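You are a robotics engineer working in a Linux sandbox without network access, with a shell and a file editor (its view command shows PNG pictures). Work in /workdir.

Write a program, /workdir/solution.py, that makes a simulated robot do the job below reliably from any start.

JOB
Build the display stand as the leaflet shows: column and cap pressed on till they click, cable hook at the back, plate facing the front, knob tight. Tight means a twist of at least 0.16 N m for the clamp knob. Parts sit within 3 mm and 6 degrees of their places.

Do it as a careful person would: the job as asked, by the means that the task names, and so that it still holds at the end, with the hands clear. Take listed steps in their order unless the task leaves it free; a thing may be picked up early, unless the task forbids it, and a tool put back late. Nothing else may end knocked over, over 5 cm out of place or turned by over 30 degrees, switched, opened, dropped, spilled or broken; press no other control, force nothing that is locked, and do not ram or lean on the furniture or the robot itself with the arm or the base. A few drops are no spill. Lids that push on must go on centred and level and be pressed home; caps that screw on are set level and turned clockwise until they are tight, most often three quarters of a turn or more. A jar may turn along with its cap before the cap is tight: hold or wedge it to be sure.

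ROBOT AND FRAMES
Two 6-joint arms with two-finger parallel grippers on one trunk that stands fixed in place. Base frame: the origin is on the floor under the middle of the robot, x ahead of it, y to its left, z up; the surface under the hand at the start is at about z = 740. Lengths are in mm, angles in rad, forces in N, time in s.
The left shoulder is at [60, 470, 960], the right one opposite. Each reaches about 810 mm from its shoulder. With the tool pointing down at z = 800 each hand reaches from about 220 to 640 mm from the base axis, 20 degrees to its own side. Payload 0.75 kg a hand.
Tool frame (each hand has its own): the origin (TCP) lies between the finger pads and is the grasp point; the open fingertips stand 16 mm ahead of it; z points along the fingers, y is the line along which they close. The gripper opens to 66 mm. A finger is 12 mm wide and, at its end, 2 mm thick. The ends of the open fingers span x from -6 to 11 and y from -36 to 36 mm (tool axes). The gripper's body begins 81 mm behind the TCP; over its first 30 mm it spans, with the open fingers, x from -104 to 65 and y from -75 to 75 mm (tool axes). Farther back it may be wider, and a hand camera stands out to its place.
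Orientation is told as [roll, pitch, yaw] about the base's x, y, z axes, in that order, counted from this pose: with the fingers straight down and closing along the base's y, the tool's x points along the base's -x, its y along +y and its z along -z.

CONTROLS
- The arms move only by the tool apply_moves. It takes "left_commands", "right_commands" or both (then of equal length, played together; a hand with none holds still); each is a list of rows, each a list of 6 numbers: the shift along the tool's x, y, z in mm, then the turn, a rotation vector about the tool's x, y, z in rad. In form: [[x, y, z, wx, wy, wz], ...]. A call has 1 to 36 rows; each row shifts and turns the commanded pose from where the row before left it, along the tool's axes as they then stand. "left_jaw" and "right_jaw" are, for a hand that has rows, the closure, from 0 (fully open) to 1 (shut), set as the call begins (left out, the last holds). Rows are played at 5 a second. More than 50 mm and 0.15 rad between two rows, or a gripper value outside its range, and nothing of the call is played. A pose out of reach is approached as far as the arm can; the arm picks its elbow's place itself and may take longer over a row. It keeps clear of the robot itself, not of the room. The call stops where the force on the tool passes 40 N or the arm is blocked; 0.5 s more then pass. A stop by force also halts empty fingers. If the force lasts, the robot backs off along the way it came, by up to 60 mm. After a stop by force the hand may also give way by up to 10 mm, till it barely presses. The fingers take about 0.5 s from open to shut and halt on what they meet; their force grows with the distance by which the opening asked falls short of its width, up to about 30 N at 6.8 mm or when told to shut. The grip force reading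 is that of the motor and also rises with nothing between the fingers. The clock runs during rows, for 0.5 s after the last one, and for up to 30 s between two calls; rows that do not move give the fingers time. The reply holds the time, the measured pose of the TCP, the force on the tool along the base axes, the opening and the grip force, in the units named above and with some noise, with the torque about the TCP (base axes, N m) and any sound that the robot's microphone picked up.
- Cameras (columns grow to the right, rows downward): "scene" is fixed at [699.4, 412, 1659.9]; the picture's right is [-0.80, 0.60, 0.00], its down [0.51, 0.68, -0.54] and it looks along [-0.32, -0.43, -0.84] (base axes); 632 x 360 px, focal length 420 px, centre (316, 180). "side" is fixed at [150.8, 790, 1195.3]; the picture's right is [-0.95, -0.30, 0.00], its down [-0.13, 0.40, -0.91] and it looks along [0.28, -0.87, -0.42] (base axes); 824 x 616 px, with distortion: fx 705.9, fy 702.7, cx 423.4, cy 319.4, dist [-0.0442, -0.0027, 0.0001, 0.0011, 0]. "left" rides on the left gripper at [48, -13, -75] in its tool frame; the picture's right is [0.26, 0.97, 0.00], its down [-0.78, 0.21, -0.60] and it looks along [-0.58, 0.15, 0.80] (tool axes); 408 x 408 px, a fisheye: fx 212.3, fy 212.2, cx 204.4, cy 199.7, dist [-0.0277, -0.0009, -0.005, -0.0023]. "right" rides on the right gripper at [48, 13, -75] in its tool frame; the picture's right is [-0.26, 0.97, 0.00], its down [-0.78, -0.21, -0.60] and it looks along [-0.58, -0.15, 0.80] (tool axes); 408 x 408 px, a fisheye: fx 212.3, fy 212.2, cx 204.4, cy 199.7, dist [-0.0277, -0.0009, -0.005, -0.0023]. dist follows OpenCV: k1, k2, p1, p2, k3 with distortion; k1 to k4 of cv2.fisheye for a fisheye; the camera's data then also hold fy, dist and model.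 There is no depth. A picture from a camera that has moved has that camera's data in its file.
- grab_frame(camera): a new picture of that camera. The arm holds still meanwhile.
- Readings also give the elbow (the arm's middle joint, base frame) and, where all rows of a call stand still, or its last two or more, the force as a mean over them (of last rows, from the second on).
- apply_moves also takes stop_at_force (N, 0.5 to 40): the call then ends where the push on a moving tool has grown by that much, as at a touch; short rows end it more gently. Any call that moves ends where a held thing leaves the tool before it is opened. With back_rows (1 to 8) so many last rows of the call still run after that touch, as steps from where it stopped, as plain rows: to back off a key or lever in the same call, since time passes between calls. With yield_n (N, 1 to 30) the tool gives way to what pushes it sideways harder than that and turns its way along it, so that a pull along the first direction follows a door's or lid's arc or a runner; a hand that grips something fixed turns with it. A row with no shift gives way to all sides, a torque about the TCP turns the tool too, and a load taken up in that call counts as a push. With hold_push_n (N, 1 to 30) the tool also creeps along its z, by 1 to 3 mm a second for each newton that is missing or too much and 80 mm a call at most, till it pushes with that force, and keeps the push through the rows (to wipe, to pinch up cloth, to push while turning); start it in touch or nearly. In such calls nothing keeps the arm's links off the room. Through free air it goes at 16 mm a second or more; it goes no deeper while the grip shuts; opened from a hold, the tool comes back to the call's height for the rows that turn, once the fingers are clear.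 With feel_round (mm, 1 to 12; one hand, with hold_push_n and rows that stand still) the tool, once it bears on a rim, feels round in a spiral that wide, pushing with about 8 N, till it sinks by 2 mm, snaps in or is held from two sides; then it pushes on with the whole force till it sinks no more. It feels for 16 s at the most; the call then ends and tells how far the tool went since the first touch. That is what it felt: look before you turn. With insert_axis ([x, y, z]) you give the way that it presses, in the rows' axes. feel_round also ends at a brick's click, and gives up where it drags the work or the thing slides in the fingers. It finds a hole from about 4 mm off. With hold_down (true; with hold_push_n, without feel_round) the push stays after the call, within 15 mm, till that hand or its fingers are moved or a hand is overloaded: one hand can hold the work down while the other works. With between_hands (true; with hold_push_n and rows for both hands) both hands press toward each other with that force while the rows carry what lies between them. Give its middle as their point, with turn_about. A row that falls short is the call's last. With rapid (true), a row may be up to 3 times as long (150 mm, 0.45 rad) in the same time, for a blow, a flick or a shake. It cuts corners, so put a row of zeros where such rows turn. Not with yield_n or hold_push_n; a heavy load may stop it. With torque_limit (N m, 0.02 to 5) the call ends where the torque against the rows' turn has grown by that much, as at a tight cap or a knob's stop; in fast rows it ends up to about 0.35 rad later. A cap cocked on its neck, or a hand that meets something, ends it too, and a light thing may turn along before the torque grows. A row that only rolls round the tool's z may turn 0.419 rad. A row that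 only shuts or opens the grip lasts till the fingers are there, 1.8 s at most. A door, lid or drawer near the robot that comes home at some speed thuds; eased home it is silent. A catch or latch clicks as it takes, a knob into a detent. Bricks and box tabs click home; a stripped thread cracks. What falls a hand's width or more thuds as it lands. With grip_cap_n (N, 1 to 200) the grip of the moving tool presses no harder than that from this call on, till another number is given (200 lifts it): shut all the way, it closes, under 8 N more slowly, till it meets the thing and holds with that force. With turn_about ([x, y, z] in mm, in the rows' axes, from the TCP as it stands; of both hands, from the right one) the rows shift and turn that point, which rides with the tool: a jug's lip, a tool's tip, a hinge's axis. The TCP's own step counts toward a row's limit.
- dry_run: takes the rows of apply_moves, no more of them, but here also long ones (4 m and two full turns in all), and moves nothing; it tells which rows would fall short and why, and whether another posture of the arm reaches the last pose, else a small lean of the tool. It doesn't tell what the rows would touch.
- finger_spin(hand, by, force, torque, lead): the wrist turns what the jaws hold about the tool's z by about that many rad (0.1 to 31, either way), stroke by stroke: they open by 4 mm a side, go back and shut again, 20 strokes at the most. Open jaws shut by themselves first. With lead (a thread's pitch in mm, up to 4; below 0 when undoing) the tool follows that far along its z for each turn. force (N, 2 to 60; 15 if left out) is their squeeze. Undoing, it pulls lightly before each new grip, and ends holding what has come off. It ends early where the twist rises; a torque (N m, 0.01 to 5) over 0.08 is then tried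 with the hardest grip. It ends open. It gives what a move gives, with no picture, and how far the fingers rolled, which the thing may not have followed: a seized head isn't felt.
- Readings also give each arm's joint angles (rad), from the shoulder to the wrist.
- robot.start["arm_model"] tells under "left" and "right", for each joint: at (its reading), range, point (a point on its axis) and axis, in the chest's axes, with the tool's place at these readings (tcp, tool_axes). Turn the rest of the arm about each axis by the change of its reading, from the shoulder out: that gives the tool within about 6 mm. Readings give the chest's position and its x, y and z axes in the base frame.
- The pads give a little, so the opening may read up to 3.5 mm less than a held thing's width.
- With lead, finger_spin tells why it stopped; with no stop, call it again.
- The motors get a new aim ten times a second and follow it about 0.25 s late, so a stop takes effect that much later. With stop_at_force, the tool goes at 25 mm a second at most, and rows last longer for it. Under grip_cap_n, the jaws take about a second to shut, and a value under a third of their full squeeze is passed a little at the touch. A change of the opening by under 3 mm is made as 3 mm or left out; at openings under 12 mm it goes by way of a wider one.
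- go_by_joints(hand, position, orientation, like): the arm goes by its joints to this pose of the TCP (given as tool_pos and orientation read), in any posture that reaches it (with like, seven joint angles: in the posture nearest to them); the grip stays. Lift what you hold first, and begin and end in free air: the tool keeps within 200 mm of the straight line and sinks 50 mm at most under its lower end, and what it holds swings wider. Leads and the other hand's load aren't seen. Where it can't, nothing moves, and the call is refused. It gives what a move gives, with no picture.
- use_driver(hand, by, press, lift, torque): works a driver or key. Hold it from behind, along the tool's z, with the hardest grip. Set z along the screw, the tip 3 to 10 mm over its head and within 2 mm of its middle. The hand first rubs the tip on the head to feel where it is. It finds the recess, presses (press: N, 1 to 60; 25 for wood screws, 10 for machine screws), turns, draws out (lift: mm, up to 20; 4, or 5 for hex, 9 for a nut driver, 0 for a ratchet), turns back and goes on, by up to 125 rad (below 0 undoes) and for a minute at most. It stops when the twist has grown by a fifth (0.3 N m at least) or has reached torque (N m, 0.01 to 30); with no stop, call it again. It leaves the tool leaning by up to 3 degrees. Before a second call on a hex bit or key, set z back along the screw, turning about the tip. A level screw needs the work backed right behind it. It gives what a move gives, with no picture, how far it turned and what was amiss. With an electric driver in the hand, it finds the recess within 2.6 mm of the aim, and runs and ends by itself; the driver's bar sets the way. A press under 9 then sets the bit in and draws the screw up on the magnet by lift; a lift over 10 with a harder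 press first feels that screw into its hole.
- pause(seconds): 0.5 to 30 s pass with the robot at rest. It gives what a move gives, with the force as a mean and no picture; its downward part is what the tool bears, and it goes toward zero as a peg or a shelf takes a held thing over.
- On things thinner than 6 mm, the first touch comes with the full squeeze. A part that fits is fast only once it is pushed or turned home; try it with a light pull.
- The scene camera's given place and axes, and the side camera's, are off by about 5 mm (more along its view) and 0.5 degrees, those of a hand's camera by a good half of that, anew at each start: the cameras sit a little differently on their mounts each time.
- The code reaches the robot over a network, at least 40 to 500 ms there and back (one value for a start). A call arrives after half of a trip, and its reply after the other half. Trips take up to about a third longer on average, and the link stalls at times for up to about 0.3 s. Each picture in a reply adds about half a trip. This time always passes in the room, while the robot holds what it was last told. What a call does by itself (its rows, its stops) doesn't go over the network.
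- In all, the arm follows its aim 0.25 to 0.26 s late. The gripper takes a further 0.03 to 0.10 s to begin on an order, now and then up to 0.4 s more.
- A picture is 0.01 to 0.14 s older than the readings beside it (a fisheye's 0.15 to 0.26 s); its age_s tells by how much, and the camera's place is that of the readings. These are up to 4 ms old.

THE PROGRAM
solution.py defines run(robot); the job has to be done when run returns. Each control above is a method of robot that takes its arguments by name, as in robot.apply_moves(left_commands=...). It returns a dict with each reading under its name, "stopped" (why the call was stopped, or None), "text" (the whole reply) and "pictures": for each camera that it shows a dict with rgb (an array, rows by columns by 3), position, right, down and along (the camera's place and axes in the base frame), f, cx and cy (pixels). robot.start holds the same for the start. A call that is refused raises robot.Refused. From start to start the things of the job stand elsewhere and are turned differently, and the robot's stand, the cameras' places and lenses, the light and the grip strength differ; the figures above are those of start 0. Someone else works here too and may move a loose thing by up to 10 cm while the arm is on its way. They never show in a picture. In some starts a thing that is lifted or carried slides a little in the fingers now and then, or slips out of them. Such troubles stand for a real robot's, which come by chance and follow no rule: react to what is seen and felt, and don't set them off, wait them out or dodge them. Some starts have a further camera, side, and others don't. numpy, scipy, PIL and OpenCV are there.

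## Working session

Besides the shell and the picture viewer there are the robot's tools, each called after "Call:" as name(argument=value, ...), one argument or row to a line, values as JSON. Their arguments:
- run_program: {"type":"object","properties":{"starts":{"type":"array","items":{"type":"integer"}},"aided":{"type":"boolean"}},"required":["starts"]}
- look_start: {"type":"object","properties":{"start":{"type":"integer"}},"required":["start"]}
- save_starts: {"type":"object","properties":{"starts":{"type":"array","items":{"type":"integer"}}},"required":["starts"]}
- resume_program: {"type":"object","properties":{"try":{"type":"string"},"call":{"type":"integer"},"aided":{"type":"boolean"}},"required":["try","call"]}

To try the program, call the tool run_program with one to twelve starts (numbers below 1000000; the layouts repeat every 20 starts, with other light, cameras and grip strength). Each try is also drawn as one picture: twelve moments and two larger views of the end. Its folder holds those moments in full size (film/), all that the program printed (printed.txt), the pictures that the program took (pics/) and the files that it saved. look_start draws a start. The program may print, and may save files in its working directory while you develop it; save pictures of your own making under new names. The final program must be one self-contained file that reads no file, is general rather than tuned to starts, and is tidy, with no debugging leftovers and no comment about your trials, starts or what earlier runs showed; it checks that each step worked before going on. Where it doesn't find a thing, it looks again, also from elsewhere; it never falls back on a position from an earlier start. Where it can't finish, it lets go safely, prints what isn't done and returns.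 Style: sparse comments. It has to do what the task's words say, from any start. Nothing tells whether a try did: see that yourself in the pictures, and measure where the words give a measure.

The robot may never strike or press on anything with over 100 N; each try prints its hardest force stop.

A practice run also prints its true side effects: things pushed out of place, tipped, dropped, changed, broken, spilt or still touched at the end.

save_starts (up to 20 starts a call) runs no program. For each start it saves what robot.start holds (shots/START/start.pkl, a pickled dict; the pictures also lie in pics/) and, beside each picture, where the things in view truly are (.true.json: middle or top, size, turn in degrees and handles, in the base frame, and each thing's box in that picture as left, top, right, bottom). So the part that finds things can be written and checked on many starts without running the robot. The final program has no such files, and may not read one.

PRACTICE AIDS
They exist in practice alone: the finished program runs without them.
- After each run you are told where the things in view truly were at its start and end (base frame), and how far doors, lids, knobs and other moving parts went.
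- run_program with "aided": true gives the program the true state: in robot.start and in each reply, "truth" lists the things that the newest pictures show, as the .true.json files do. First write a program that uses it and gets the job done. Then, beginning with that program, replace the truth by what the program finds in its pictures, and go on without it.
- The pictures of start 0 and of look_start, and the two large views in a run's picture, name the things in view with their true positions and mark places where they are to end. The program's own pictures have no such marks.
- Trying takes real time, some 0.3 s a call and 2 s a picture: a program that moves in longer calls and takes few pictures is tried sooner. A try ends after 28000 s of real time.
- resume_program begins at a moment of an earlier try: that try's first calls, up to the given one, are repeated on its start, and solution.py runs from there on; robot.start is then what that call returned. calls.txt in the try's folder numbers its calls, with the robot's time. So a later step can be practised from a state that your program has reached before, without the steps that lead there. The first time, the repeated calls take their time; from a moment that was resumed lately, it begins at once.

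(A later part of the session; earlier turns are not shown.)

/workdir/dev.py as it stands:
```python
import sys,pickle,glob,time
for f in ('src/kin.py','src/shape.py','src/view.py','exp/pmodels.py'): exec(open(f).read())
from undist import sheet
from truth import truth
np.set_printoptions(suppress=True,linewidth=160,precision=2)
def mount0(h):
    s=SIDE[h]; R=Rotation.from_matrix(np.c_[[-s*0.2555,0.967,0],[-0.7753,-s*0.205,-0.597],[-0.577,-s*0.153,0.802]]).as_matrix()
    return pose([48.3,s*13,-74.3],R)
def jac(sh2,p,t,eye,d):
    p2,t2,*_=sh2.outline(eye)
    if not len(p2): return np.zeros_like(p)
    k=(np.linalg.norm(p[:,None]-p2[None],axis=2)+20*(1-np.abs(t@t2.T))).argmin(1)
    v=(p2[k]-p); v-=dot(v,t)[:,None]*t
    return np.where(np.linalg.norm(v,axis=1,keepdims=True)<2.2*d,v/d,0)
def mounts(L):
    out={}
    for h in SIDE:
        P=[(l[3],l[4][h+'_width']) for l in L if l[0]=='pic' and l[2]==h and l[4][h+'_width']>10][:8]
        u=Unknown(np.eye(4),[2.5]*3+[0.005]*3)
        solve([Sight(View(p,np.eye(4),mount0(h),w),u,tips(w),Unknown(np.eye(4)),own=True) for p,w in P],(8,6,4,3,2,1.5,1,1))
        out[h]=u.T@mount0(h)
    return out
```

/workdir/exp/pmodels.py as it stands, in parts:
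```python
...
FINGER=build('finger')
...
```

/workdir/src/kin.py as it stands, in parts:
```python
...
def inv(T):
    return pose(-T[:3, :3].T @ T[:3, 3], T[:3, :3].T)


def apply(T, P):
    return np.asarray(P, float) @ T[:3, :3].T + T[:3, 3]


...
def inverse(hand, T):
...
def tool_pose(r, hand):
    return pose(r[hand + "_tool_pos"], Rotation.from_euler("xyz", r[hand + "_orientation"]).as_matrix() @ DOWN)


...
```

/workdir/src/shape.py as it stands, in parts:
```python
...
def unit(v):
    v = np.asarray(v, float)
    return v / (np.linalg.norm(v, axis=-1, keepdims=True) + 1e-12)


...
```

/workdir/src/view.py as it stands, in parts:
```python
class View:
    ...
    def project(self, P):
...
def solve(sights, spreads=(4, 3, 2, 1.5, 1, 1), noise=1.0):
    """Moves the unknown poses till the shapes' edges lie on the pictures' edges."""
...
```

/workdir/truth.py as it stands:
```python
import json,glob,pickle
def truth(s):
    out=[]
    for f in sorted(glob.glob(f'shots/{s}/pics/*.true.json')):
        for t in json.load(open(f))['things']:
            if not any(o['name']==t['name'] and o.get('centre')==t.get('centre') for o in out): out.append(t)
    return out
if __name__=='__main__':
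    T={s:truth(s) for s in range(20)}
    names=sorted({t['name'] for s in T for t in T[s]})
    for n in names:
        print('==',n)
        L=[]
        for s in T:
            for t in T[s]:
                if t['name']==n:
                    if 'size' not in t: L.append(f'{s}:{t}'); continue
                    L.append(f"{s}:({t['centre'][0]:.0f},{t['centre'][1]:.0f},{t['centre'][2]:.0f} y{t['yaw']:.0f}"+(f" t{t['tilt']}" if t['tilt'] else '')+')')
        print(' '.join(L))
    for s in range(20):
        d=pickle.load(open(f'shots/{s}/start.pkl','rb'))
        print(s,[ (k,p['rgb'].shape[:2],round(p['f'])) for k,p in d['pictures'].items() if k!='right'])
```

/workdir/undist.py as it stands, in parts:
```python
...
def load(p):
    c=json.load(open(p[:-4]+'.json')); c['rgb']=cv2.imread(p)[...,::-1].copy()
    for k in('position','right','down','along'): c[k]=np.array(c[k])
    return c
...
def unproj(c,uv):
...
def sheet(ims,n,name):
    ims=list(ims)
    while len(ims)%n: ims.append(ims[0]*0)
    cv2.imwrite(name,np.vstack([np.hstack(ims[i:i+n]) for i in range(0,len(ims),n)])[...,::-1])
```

```bash
cd /workdir; python3 - <<'EOF' | sed 's/  */ /g'
exec(open('dev.py').read())
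O=pickle.load(open(glob.glob('runs/006*/log.pkl')[0],'rb'))
prev=None; last=None; line=[]
for h,tag,C,r in O:
    T=tool_pose(r,h); qc=inverse(h,C); e=(inverse(h,T)-qc)*1000
    if tag[0]=='j':
        line.append(int(round(e[int(tag[1])])))
        if len(line)==12: print(h[0],tag,line); line=[]
    elif tag!='out' and (h=='right' or tag!='back'): print(h[0],tag,np.sign((qc-prev).round(4)).astype(int) if tag=='back' else '',e.round(0).astype(int),(T[:3,3]-C[:3,3]).round(1),r[h+'_force'])
    prev=qc
EOF
```

```text
r go [ 3 -9 -7 7 3 3] [-0.5 3.3 6.2] [0.9, 0.4, 1.0]
r pause [ 4 -9 -4 6 -2 4] [-0.5 3.4 5.4] [0.8, 0.5, 2.0]
r pause [ 3 -9 -2 7 -2 2] [-0.7 2.7 4.7] [0.4, 0.3, 1.4]
r pause [ 3 -8 -1 7 -1 2] [-1.2 2.4 3.8] [-0.3, 0.6, 0.6]
r back [-1 -1 -1 1 1 1] [ 5 14 16 2 -6 -7] [ -5.5 -1.4 -11.5] [-0.3, -1.4, -1.5]
r back [ 1 1 1 -1 -1 -1] [-4 -9 -6 11 0 1] [1.7 1.6 6.2] [-0.4, 0.4, 1.2]
r back [-1 -1 -1 -1 -1 -1] [ 0 20 9 15 3 -1] [ -5.2 -1.6 -12.3] [-0.2, -0.5, -2.5]
r back [-1 -1 1 -1 -1 1] [ 3 20 -10 11 4 -12] [-1.2 3. -6.4] [3.2, 4.2, -0.8]
r back [ 1 -1 -1 1 -1 -1] [-5 20 6 5 7 -4] [ -2.3 -4.1 -11.6] [0.6, 0.4, -1.7]
r back [-1 1 1 -1 1 -1] [ 4 -6 -10 9 -1 3] [0.2 4.9 6. ] [-0.5, 0.2, 0.8]
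r back [1 1 1 1 1 1] [ -3 -5 -10 5 -1 -13] [3. 2. 5.6] [0.3, -0.3, 0.9]
r back [ 1 1 1 -1 -1 -1] [ -1 -6 -10 10 6 4] [0.9 2.3 5.6] [-0.6, 1.4, 2.3]
r back [ 1 -1 -1 1 1 -1] [-5 6 2 8 6 -1] [-0.8 -2.4 -3.7] [-0.9, -1.2, -1.4]
r back [-1 -1 1 -1 -1 -1] [ 6 7 -4 10 -2 1] [-2.2 3.8 -2. ] [1.1, 1.4, -0.1]
r back [-1 -1 -1 1 -1 1] [ 8 9 1 1 5 -6] [-3.9 1.4 -4.9] [-0.5, -0.2, -0.7]
r back [-1 -1 -1 -1 1 1] [ 4 11 -1 14 -2 -11] [-2.9 2.9 -5. ] [0.6, 0.3, -2.0]
r back [ 1 1 -1 -1 1 -1] [-5 7 2 6 -2 4] [ 0.3 -1.5 -3.9] [-0.8, -0.6, -0.4]
r back [-1 1 -1 -1 1 1] [ 5 3 9 11 -3 -3] [-4.8 1.2 -4.1] [-2.6, -1.7, -1.0]
r dither [ 1 6 0 9 -1 -3] [-1.4 1.3 -2.6] [0.6, -0.3, -0.5]
r dither [0 6 1 6 0 0] [-1.1 0. -3.2] [0.1, -1.1, -1.0]
r dither [-1 8 -2 7 5 -2] [-1.2 0. -3.5] [-0.5, -0.5, -0.7]
r dither [-1 5 2 9 5 -5] [-2. -0.7 -3.2] [-1.4, -1.8, -0.7]
r dither [ 3 6 1 9 0 -1] [-2.4 1.4 -3.1] [-0.3, -1.1, -0.8]
r dither [ 2 7 -3 10 -3 -1] [-1.2 2.7 -2.6] [1.8, 1.2, -0.1]
r down [ 2 -5 -11 10 6 -4] [0.4 3.8 5.7] [0.8, 1.0, 2.0]
r up [ 2 18 8 8 0 -1] [ -4.3 -1.2 -11. ] [-0.1, -0.4, -3.1]
r down [ 2 -5 -13 10 7 -4] [0.6 4.1 5.9] [0.4, 1.5, 0.9]
r up [ 2 19 7 8 0 -1] [ -4. -1.1 -11.1] [-0.8, -0.6, -1.5]
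r j0 [-3, -3, -3, -1, -3, -6, -2, 2, 5, 7, 6, 6]
r j1 [9, 7, 2, -2, -7, -4, 0, 4, 8, 12, 16, 18]
r j2 [-5, -8, -7, -7, -7, -4, 2, -2, 3, 0, 2, 3]
r j3 [8, 9, 5, 1, 10, 8, 12, 9, 13, 17, 14, 12]
r j4 [-3, -7, -8, -1, -4, -8, -4, 0, -2, 3, 9, 0]
r j5 [-5, -9, -13, -6, -10, -14, -10, -6, 0, 3, 3, 5]
r home [ -1 10 20 -4 -14 -7] [ 1.4 0.1 -10.1] [-0.4, -0.3, -1.4]
l go [-3 -3 -5 1 3 7] [1.1 0.7 3.1] [-0.4, -0.9, 1.7]
l pause [-2 -3 -3 1 1 3] [1. 0.5 2.2] [0.4, -0.6, 1.9]
l pause [-2 -2 -2 -2 0 4] [1. 0.5 1.6] [1.5, -1.0, 0.8]
l pause [-2 -2 -1 1 0 2] [0.8 0.6 1. ] [-0.4, -0.6, 0.7]
l dither [ 0 3 0 -1 1 -2] [ 0.4 0.3 -1.3] [1.2, -0.8, 1.2]
l dither [1 2 3 0 2 1] [-0.8 0.6 -2.2] [-0.5, 0.8, -0.7]
l dither [ 2 4 -3 0 6 3] [-0.7 -0.2 -1.6] [-0.2, -0.4, 0.2]
l dither [2 4 4 1 3 2] [-1.4 0.3 -3.4] [-0.6, -0.5, -0.4]
l dither [0 5 1 1 4 1] [-0.5 0.4 -2.9] [-0.6, -0.2, -1.0]
l dither [-3 3 0 0 0 -2] [ 1.1 0.7 -1.4] [1.0, -0.7, -0.5]
l down [-1 -6 -4 -2 3 0] [1. 0.5 4.1] [0.0, -1.1, 1.3]
l up [-1 2 12 -5 -2 7] [ 0. 2.7 -5.1] [-1.3, 0.9, -2.4]
l down [-1 -7 1 -3 -1 2] [0.6 0.8 3.1] [2.2, -0.7, 1.2]
l up [-1 3 11 -3 -2 6] [-0.2 2.3 -4.9] [-1.5, 2.5, -1.8]
l j0 [-4, -4, -3, -4, -7, -3, 1, 3, 5, 6, 6, 6]
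l j1 [-2, -6, -10, -8, -7, -9, -5, -1, 2, 6, 10, 14]
l j2 [-1, -2, -5, 0, -3, -6, -2, 2, 2, 6, 2, 5]
l j3 [-2, 3, 0, 1, -3, 1, 5, 3, 6, 3, 7, 0]
l j4 [-5, 4, 1, -4, 6, 2, 6, 7, 4, 4, 5, 3]
l j5 [-4, -3, -4, -8, -9, -11, -7, -3, 1, 3, 7, 7]
l home [ 4 10 15 -1 -9 -8] [-1.3 -0.5 -8.8] [0.4, -0.6, -1.4]
```

```bash
cd /workdir
cat > t5.py <<'EOF'
exec(open('dev.py').read())
sets=pickle.load(open('sets2.pkl','rb'))
f,TH,V=sets[2]
TR=[x for x in V if x[0]=='right'][-1]; err=TR[2].T@inv(TR[3])
BOX=[(-22,24,-75,75,-100,-78),(36,66,-2,28,-98,-70),(-104,-58,-22,22,-135,-92),(-60,-20,-15,15,-135,-105),(-25,30,-30,30,-160,-100),(-25,25,-25,25,-215,-160)]
ims=[]
for h,v,u,T0,r,tag,sc in V[-2:]:
    v.tool=u.T; T=err@tool_pose(r,'right'); X=inv(v.camera)@T
    im=cv2.resize((255*(v.rgb/255.)**.45).astype(np.uint8),None,fx=5,fy=5,interpolation=cv2.INTER_CUBIC)
    import itertools
    def draw(P,col):
        uv=(v.project(apply(X,P))+.5)*5
        for i,j in itertools.combinations(range(8),2):
            if bin(i^j).count('1')==1: cv2.line(im,tuple(uv[i].astype(int)),tuple(uv[j].astype(int)),col,1)
    for b in BOX: draw(np.array(list(itertools.product(b[:2],b[2:4],b[4:]))),(0,255,0))
    for s in(1,-1):
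        for p in (v.project(apply(X,(FINGER.points+[0,33,0])*[1,s,1]))+.5)*5: cv2.circle(im,tuple(p.astype(int)),2,(255,0,0),-1)
    ims.append(im[650:1700,400:1300])
sheet(ims,2,'pics/a.png')
from undist import unproj
# platform corners: triangulate over two starts' scene cameras
def ray(s,uv):
    c=pickle.load(open(f'shots/{s}/start.pkl','rb'))['pictures']['scene']; return c['position'],unit(unproj(c,uv))
def tri(*R):
    A=sum(np.eye(3)-np.outer(d,d) for p,d in R); b=sum((np.eye(3)-np.outer(d,d))@p for p,d in R); return np.linalg.solve(A,b)
print('left front top corner',tri(ray(1,(1279-632,62)),ray(2,(1836-1264,62)),ray(6,(508,777-720))))
print('right front top corner',tri(ray(2,(1366-1264,150)),ray(6,(12,946-720)),ray(9,(38,1316-1080))))
EOF
python3 t5.py
```

```text
left front top corner [ 813.96 -147.42 1406.17]
right front top corner [  68.97 -628.01  749.58]
```

View /workdir/pics/a.png

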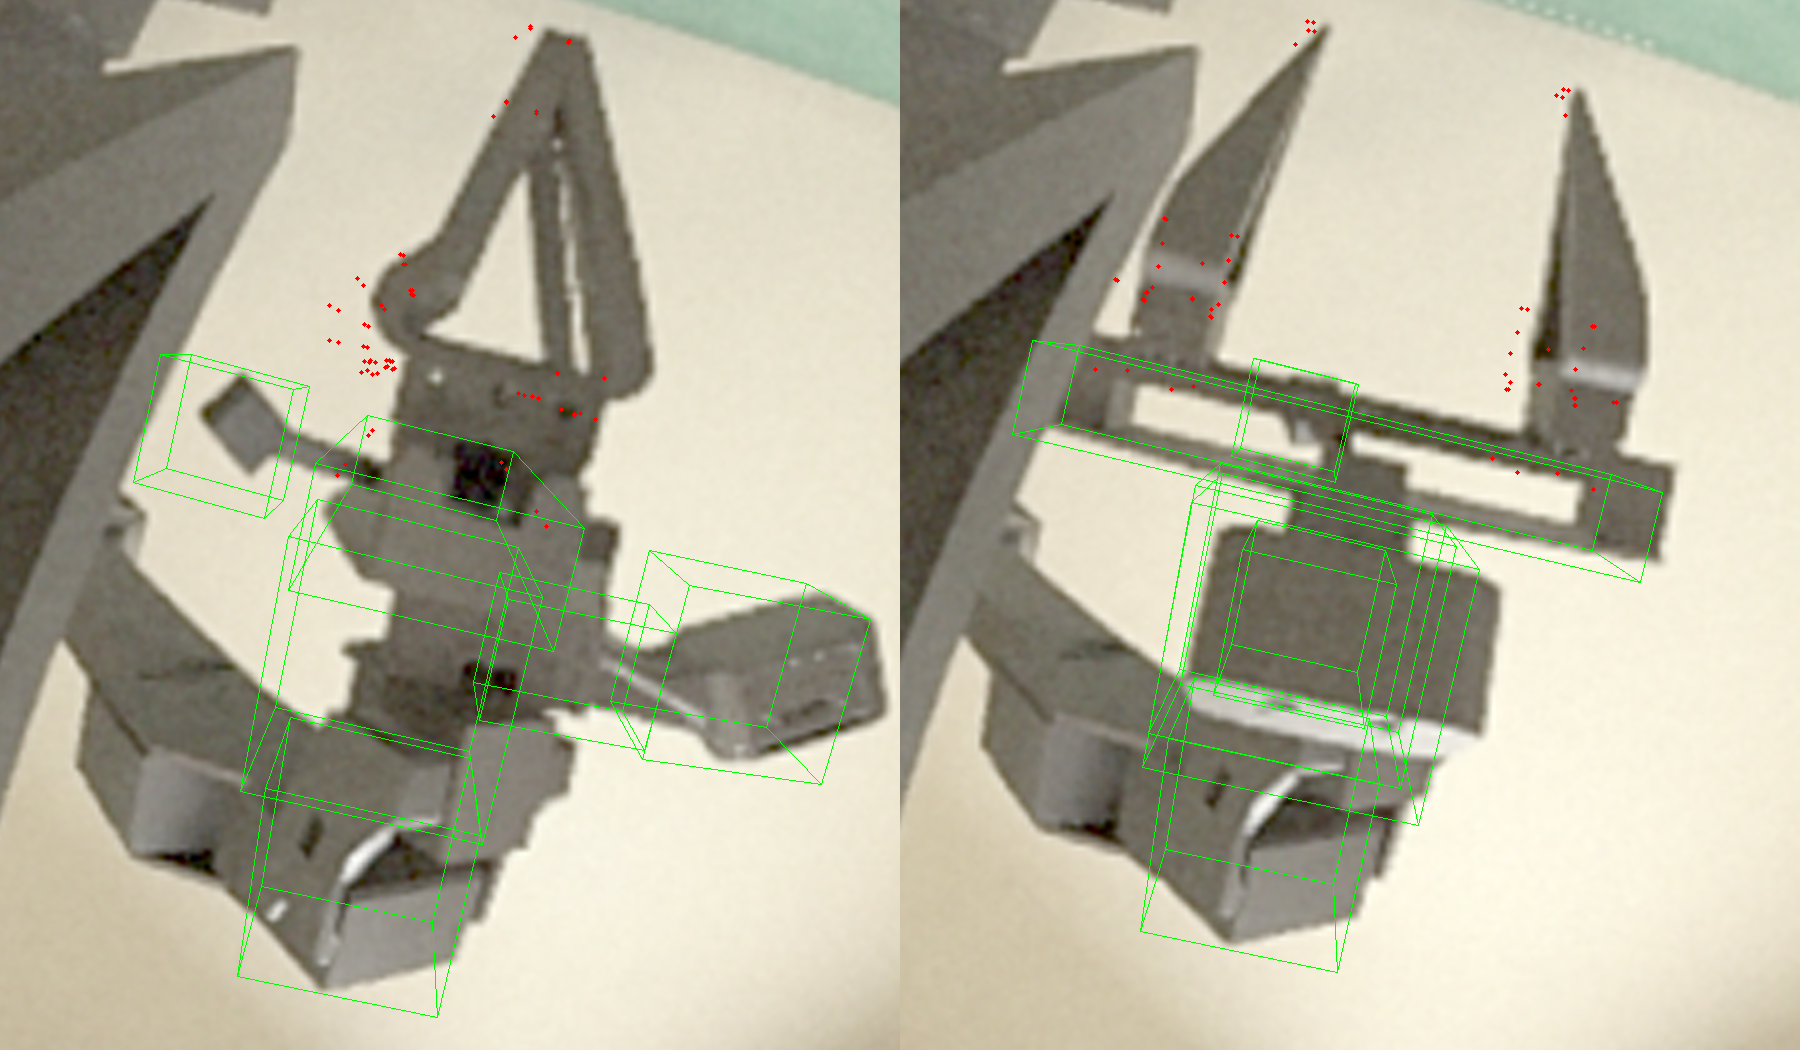

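```bash
cd /workdir && ls -la . src exp runs && wc -l src/*.py exp/*.py *.py
```

```text
.:
total 723028
drwxr-xr-x  8 agent agent      4096 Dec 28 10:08 .
drwxr-xr-x 22 root  root       4096 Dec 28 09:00 ..
-rw-r--r--  1 agent agent      1833 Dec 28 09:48 D.json
-rw-r--r--  1 agent agent      1064 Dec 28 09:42 dev.py
drwxr-xr-x  2 agent agent      4096 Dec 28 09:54 exp
drwxr-xr-x  2 agent agent      4096 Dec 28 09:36 pics
drwxr-xr-x 11 agent agent      4096 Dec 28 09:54 runs
-rw-r--r--  1 agent agent 420157407 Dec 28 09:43 sets.pkl
-rw-r--r--  1 agent agent 320128936 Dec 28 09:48 sets2.pkl
drwxr-xr-x 22 agent agent      4096 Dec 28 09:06 shots
-rw-r--r--  1 agent agent      5333 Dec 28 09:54 solution.py
drwxr-xr-x  2 agent agent      4096 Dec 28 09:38 src
drwxr-xr-x  3 agent agent      4096 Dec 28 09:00 start0
-rw-r--r--  1 agent agent      2036 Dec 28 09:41 t1.py
-rw-r--r--  1 agent agent      1439 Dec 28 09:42 t2.py
-rw-r--r--  1 agent agent      2989 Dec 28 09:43 t3.py
-rw-r--r--  1 agent agent      1571 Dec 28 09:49 t4.py
-rw-r--r--  1 agent agent      1619 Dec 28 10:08 t5.py
-rw-r--r--  1 agent agent       981 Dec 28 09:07 truth.py
-rw-r--r--  1 agent agent      2101 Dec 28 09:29 undist.py

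exp:
total 32
drwxr-xr-x 2 agent agent 4096 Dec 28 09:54 .
drwxr-xr-x 8 agent agent 4096 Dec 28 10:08 ..
-rw-r--r-- 1 agent agent 1252 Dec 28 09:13 base.py
-rw-r--r-- 1 agent agent 1631 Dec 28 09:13 e1.py
-rw-r--r-- 1 agent agent 1160 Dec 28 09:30 e2.py
-rw-r--r-- 1 agent agent 1596 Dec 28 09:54 e3.py
-rw-r--r-- 1 agent agent 5587 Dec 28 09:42 pmodels.py

runs:
total 44
drwxr-xr-x 11 agent agent 4096 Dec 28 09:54 .
drwxr-xr-x  8 agent agent 4096 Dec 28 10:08 ..
drwxr-xr-x  4 agent agent 4096 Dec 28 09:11 002_start2
drwxr-xr-x  4 agent agent 4096 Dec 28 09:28 003_start0
drwxr-xr-x  4 agent agent 4096 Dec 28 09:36 004_start0
drwxr-xr-x  4 agent agent 4096 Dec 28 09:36 004_start10
drwxr-xr-x  4 agent agent 4096 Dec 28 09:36 004_start16
drwxr-xr-x  4 agent agent 4096 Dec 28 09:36 004_start4
drwxr-xr-x  4 agent agent 4096 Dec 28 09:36 004_start7
drwxr-xr-x  4 agent agent 4096 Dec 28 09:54 005_start7
drwxr-xr-x  4 agent agent 4096 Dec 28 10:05 006_start7

src:
total 32
drwxr-xr-x 2 agent agent 4096 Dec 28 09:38 .
drwxr-xr-x 8 agent agent 4096 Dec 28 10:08 ..
-rw-r--r-- 1 agent agent 2485 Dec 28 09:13 kin.py
-rw-r--r-- 1 agent agent 7664 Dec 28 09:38 shape.py
-rw-r--r-- 1 agent agent 9720 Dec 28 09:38 view.py
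   91 src/kin.py
  173 src/shape.py
  210 src/view.py
   25 exp/base.py
   31 exp/e1.py
   24 exp/e2.py
   28 exp/e3.py
   88 exp/pmodels.py
   22 dev.py
  144 solution.py
   34 t1.py
   24 t2.py
   42 t3.py
   23 t4.py
   27 t5.py
   22 truth.py
   39 undist.py
 1047 total
```

```bash
cd /workdir && cat src/kin.py src/shape.py
```

```text
import numpy as np
from scipy.spatial.transform import Rotation

DOWN = np.diag([-1.0, 1.0, -1.0])
UPPER, FORE, HAND, ELBOW_OFFSET = 305.9, 300.0, 199.7, 0.197
WRIST_TO_TOOL = np.array([[0.0, 0, 1], [0, 1, 0], [-1, 0, 0]])
SIDE = {"left": -1.0, "right": 1.0}


def rotvec(w):
    return Rotation.from_rotvec(np.asarray(w, float)).as_matrix()


def logrot(R):
    return Rotation.from_matrix(R[:3, :3]).as_rotvec()


def rx(a):
    c, s = np.cos(a), np.sin(a)
    return np.array([[1, 0, 0], [0, c, -s], [0, s, c]])


def ry(a):
    c, s = np.cos(a), np.sin(a)
    return np.array([[c, 0, s], [0, 1, 0], [-s, 0, c]])


def rz(a):
    c, s = np.cos(a), np.sin(a)
    return np.array([[c, -s, 0], [s, c, 0], [0, 0, 1]])


def pose(p=(0, 0, 0), R=None):
    T = np.eye(4)
    T[:3, 3] = p
    if R is not None:
        T[:3, :3] = R
    return T


def inv(T):
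    return pose(-T[:3, :3].T @ T[:3, 3], T[:3, :3].T)


def apply(T, P):
    return np.asarray(P, float) @ T[:3, :3].T + T[:3, 3]


def wrap(a, period=2 * np.pi):
    return (a + period / 2) % period - period / 2


def shoulder(hand):
    return np.array([60.0, -470.0 * SIDE[hand], 960.0])


def forward(hand, q):
    s = SIDE[hand]
    plane = rz(s * q[0])
    elbow = shoulder(hand) + plane @ ry(q[1] + ELBOW_OFFSET) @ [0, 0, UPPER]
    fore = plane @ ry(q[1] + q[2] - np.pi / 2)
    wrist = elbow + fore[:, 0] * FORE
    R = fore @ rx(s * q[3]) @ ry(q[4]) @ rx(s * q[5]) @ WRIST_TO_TOOL
    return pose(wrist + R[:, 2] * HAND, R)


def inverse(hand, T):
    s = SIDE[hand]
    w = T[:3, 3] - T[:3, 2] * HAND - shoulder(hand)
    d = np.linalg.norm(w)
    if d > UPPER + FORE - 1:
        return None
    az = np.arctan2(w[1], w[0])
    bend = np.pi - np.arccos((UPPER ** 2 + FORE ** 2 - d * d) / (2 * UPPER * FORE))
    rise = np.arcsin(w[2] / d) + np.arccos((UPPER ** 2 + d * d - FORE ** 2) / (2 * UPPER * d))
    q1, q2 = np.pi / 2 - ELBOW_OFFSET - rise, bend + ELBOW_OFFSET
    M = (rz(az) @ ry(q1 + q2 - np.pi / 2)).T @ T[:3, :3] @ WRIST_TO_TOOL.T
    return np.array([s * az, q1, q2, s * np.arctan2(M[1, 0], -M[2, 0]),
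                     np.arccos(np.clip(M[0, 0], -1, 1)), s * np.arctan2(M[0, 1], M[0, 2])])


def tool_pose(r, hand):
    return pose(r[hand + "_tool_pos"], Rotation.from_euler("xyz", r[hand + "_orientation"]).as_matrix() @ DOWN)


def joints(r, hand):
    return np.delete(np.array(r[hand + "_joint angles"], float), 2)


def aim(p, yaw=0.0, tilt=0.0):
    return pose(p, rz(yaw) @ ry(-tilt) @ DOWN)
import cv2
from scipy.spatial import ConvexHull


def unit(v):
    v = np.asarray(v, float)
    return v / (np.linalg.norm(v, axis=-1, keepdims=True) + 1e-12)


def dot(a, b):
    return np.einsum("...i,...i->...", a, b)


def rect(x0, x1, y0, y1, r=0.0):
    e = 1e-3
    return np.array([[x1 - r + e, y0 + r], [x1 - r + e, y1 - r + e], [x0 + r, y1 - r + e], [x0 + r, y0 + r]])


def square(size, r=0.0):
    return rect(-size / 2, size / 2, -size / 2, size / 2, r)


def planes_of(points):
    return np.unique(ConvexHull(points).equations.round(4), axis=0)


def lift(xy, z):
    xy = np.asarray(xy, float)
    return np.concatenate([xy, np.full(xy.shape[:-1] + (1,), float(z))], -1)


def side_normals(core):
    d = unit(np.roll(core, -1, 0) - core)
    return np.c_[d[:, 1], -d[:, 0]]


def corner_arcs(core, count):
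    """For each corner of a polygon, outward directions that sweep round it."""
    n = side_normals(core)
    a1 = np.arctan2(n[:, 1], n[:, 0])
    a0 = np.roll(a1, 1)
    a = a0[:, None] + ((a1 - a0) % (2 * np.pi))[:, None] * np.asarray(count)
    return np.stack([np.cos(a), np.sin(a)], -1)


class Shape:
    """Convex pieces (some with a bore) and points along their rounded edges."""

    def __init__(self, step=1.5):
        self.step = step
        self.pieces, self.corners, self.rows = [], [], []

    def solid(self, points, bore=None):
        self.pieces.append((planes_of(points), bore))
        self.corners.append(np.asarray(points, float))

    def edge(self, a, b, n1, n2, radius=0.0, weight=1.0):
        a, b = np.asarray(a, float), np.asarray(b, float)
        length = np.linalg.norm(b - a)
        count = int(round(length / self.step))
        for f in (np.arange(count) + 0.5) / max(count, 1):
            self.rows.append(np.r_[a + f * (b - a), (b - a) / length, unit(n1), unit(n2), radius, weight])

    def rim(self, core, r, z, up, slope, fillet, weight, inward=False, frame=None):
        frame = np.eye(4) if frame is None else frame
        normals = side_normals(core)
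        spots = []
        for a, b, n in zip(core, np.roll(core, -1, 0), normals):
            count = int(round(np.linalg.norm(b - a) / self.step))
            spots += [(a + (b - a) * (i + 0.5) / count + r * n, n) for i in range(count)]
        count = int(round(r * np.pi / 2 / self.step))
        if count:
            for c, arc in zip(core, corner_arcs(core, (np.arange(count) + 0.5) / count)):
                spots += [(c + r * n, n) for n in arc]
        top = np.array([0, 0, up])
        for p, n in spots:
            side = unit(lift(-n if inward else n, slope))
            a = lift(p, z) - fillet * (side + top) / (1 + side @ top)
            R = frame[:3, :3]
            self.rows.append(np.r_[apply(frame, a), R @ [-n[1], n[0], 0], R @ side, R @ top, fillet, weight])

    def prism(self, core, r, z0, z1, taper=0.0, fillet=0.7, bore=None, rims=(1.0, 1.0), sides=1.0, frame=None):
        """A polygon grown by r, between two heights; its top is narrower by taper on each side."""
        frame = np.eye(4) if frame is None else frame
        normals = side_normals(core)
        before = np.roll(normals, 1, 0)
        round_one = np.ptp(core, axis=0).max() < 0.1
        top = core if round_one else core - taper * (normals + before) / (1 + dot(normals, before))[:, None]
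        r_top = r - taper if round_one else r
        slope = taper / (z1 - z0)
        arcs = corner_arcs(core, np.linspace(0, 1, 5 if r > 5 else 3))
        points = np.concatenate([lift(core[:, None] + r * arcs, z0), lift(top[:, None] + r_top * arcs, z1)])
        hole = None
        if bore is not None:
            around = (bore[0][:, None] + bore[1] * corner_arcs(bore[0], np.linspace(0, 1, 4))).reshape(-1, 2)
            hole = planes_of(apply(frame, np.r_[lift(around, z0 - 50), lift(around, z1 + 50)]))
        self.solid(apply(frame, points.reshape(-1, 3)), hole)
        for ring, radius, z, up, weight in ((core, r, z0, -1, rims[0]), (top, r_top, z1, 1, rims[1])):
            if weight:
                self.rim(ring, radius, z, up, slope, fillet, weight, frame=frame)
                if bore is not None:
                    self.rim(bore[0], bore[1], z, up, 0.0, min(fillet, 0.5), weight, True, frame)
        if sides:
            R = frame[:3, :3]
            for a, b, n1, n2 in zip(core, top, before, normals):
                self.edge(apply(frame, lift(a, z0 + fillet)), apply(frame, lift(b, z1 - fillet)),
                          R @ lift(n1, slope), R @ lift(n2, slope), (r + r_top) / 2, sides)

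    def wire(self, path, radius):
        path = np.asarray(path, float)
        for a, b in zip(path, path[1:]):
            out, up = unit(np.cross(b - a, [0, 0, 1])), np.array([0, 0, 1.0])
            for n1, n2 in ((out, up), (up, -out), (-out, -up), (-up, out)):
                self.edge(a, b, n1, n2, radius)

    def done(self):
        E = np.array(self.rows).reshape(-1, 14)
        E = E[~self.blocked(E[:, :3], E[:, :3], margin=-E[:, 12] - 0.3)]
        self.axis, self.along, self.n1, self.n2 = E[:, 0:3], E[:, 3:6], E[:, 6:9], E[:, 9:12]
        self.radius, self.weight = E[:, 12], E[:, 13]
        self.points = np.concatenate(self.corners)
        self.centre = (self.points.min(0) + self.points.max(0)) / 2
        self.reach = np.linalg.norm(self.points - self.centre, axis=1).max()
        return self

    def blocked(self, P, eye, margin=0.0):
        """Which of the straight lines from the points P to the eye pass through this shape."""
        hit = np.zeros(len(P), bool)
        margin = np.reshape(margin, (-1, 1))
        for planes, bore in self.pieces:
            t0, t1 = span(planes, P, eye, margin)
            inside = t0 < t1
            if bore is not None and inside.any():
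                s0, s1 = span(bore, P, eye, -margin)
                inside &= (t0 < s0) | (t1 > s1)
            hit |= inside
        return hit

    def distance(self, P):
        """Roughly how far the points lie outside the shape."""
        best = np.full(P.shape[:-1], np.inf)
        for planes, bore in self.pieces:
            d = (P @ planes[:, :3].T + planes[:, 3]).max(-1)
            if bore is not None:
                d = np.maximum(d, -(P @ bore[:, :3].T + bore[:, 3]).max(-1))
            best = np.minimum(best, d)
        return best

    def outline(self, eye, stride=1):
        """The edge points seen from the eye: place, direction, outward side, weight, whether a contour."""
        k = slice(stride // 2, None, stride)
        a, t, n1, n2, r, w = self.axis[k], self.along[k], self.n1[k], self.n2[k], self.radius[k], self.weight[k]
        v = eye - a
        front1, front2 = dot(n1, v) > r, dot(n2, v) > r
        contour = front1 != front2
        keep = contour | (front1 & front2 & (r < 1.6))
        a, t, n1, n2, r, w, v, contour = (x[keep] for x in (a, t, n1, n2, r, w, v, contour))
        v = v - dot(v, t)[:, None] * t
        sine = np.clip(r / (np.linalg.norm(v, axis=1) + 1e-9), 0, 1)[:, None]
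        m = unit(np.cross(t, v))
        m *= np.sign(dot(m, n1 + n2))[:, None]
        m = np.where(contour[:, None], m * np.sqrt(1 - sine ** 2) + unit(v) * sine, unit(n1 + n2))
        p = a + r[:, None] * m
        keep = ~self.blocked(p + m * (0.25 + 0.45 * np.minimum(r, 1.6))[:, None], eye)
        return p[keep], t[keep], m[keep], w[keep], contour[keep]


def span(planes, P, eye, margin):
    start = P @ planes[:, :3].T + planes[:, 3] - margin
    rate = (eye - P) @ planes[:, :3].T
    rate = np.where(np.abs(rate) < 1e-9, 1e-9, rate)
    t = -start / rate
    return np.where(rate < 0, t, 0).max(1).clip(0, None), np.where(rate > 0, t, 1).min(1).clip(None, 1)
```

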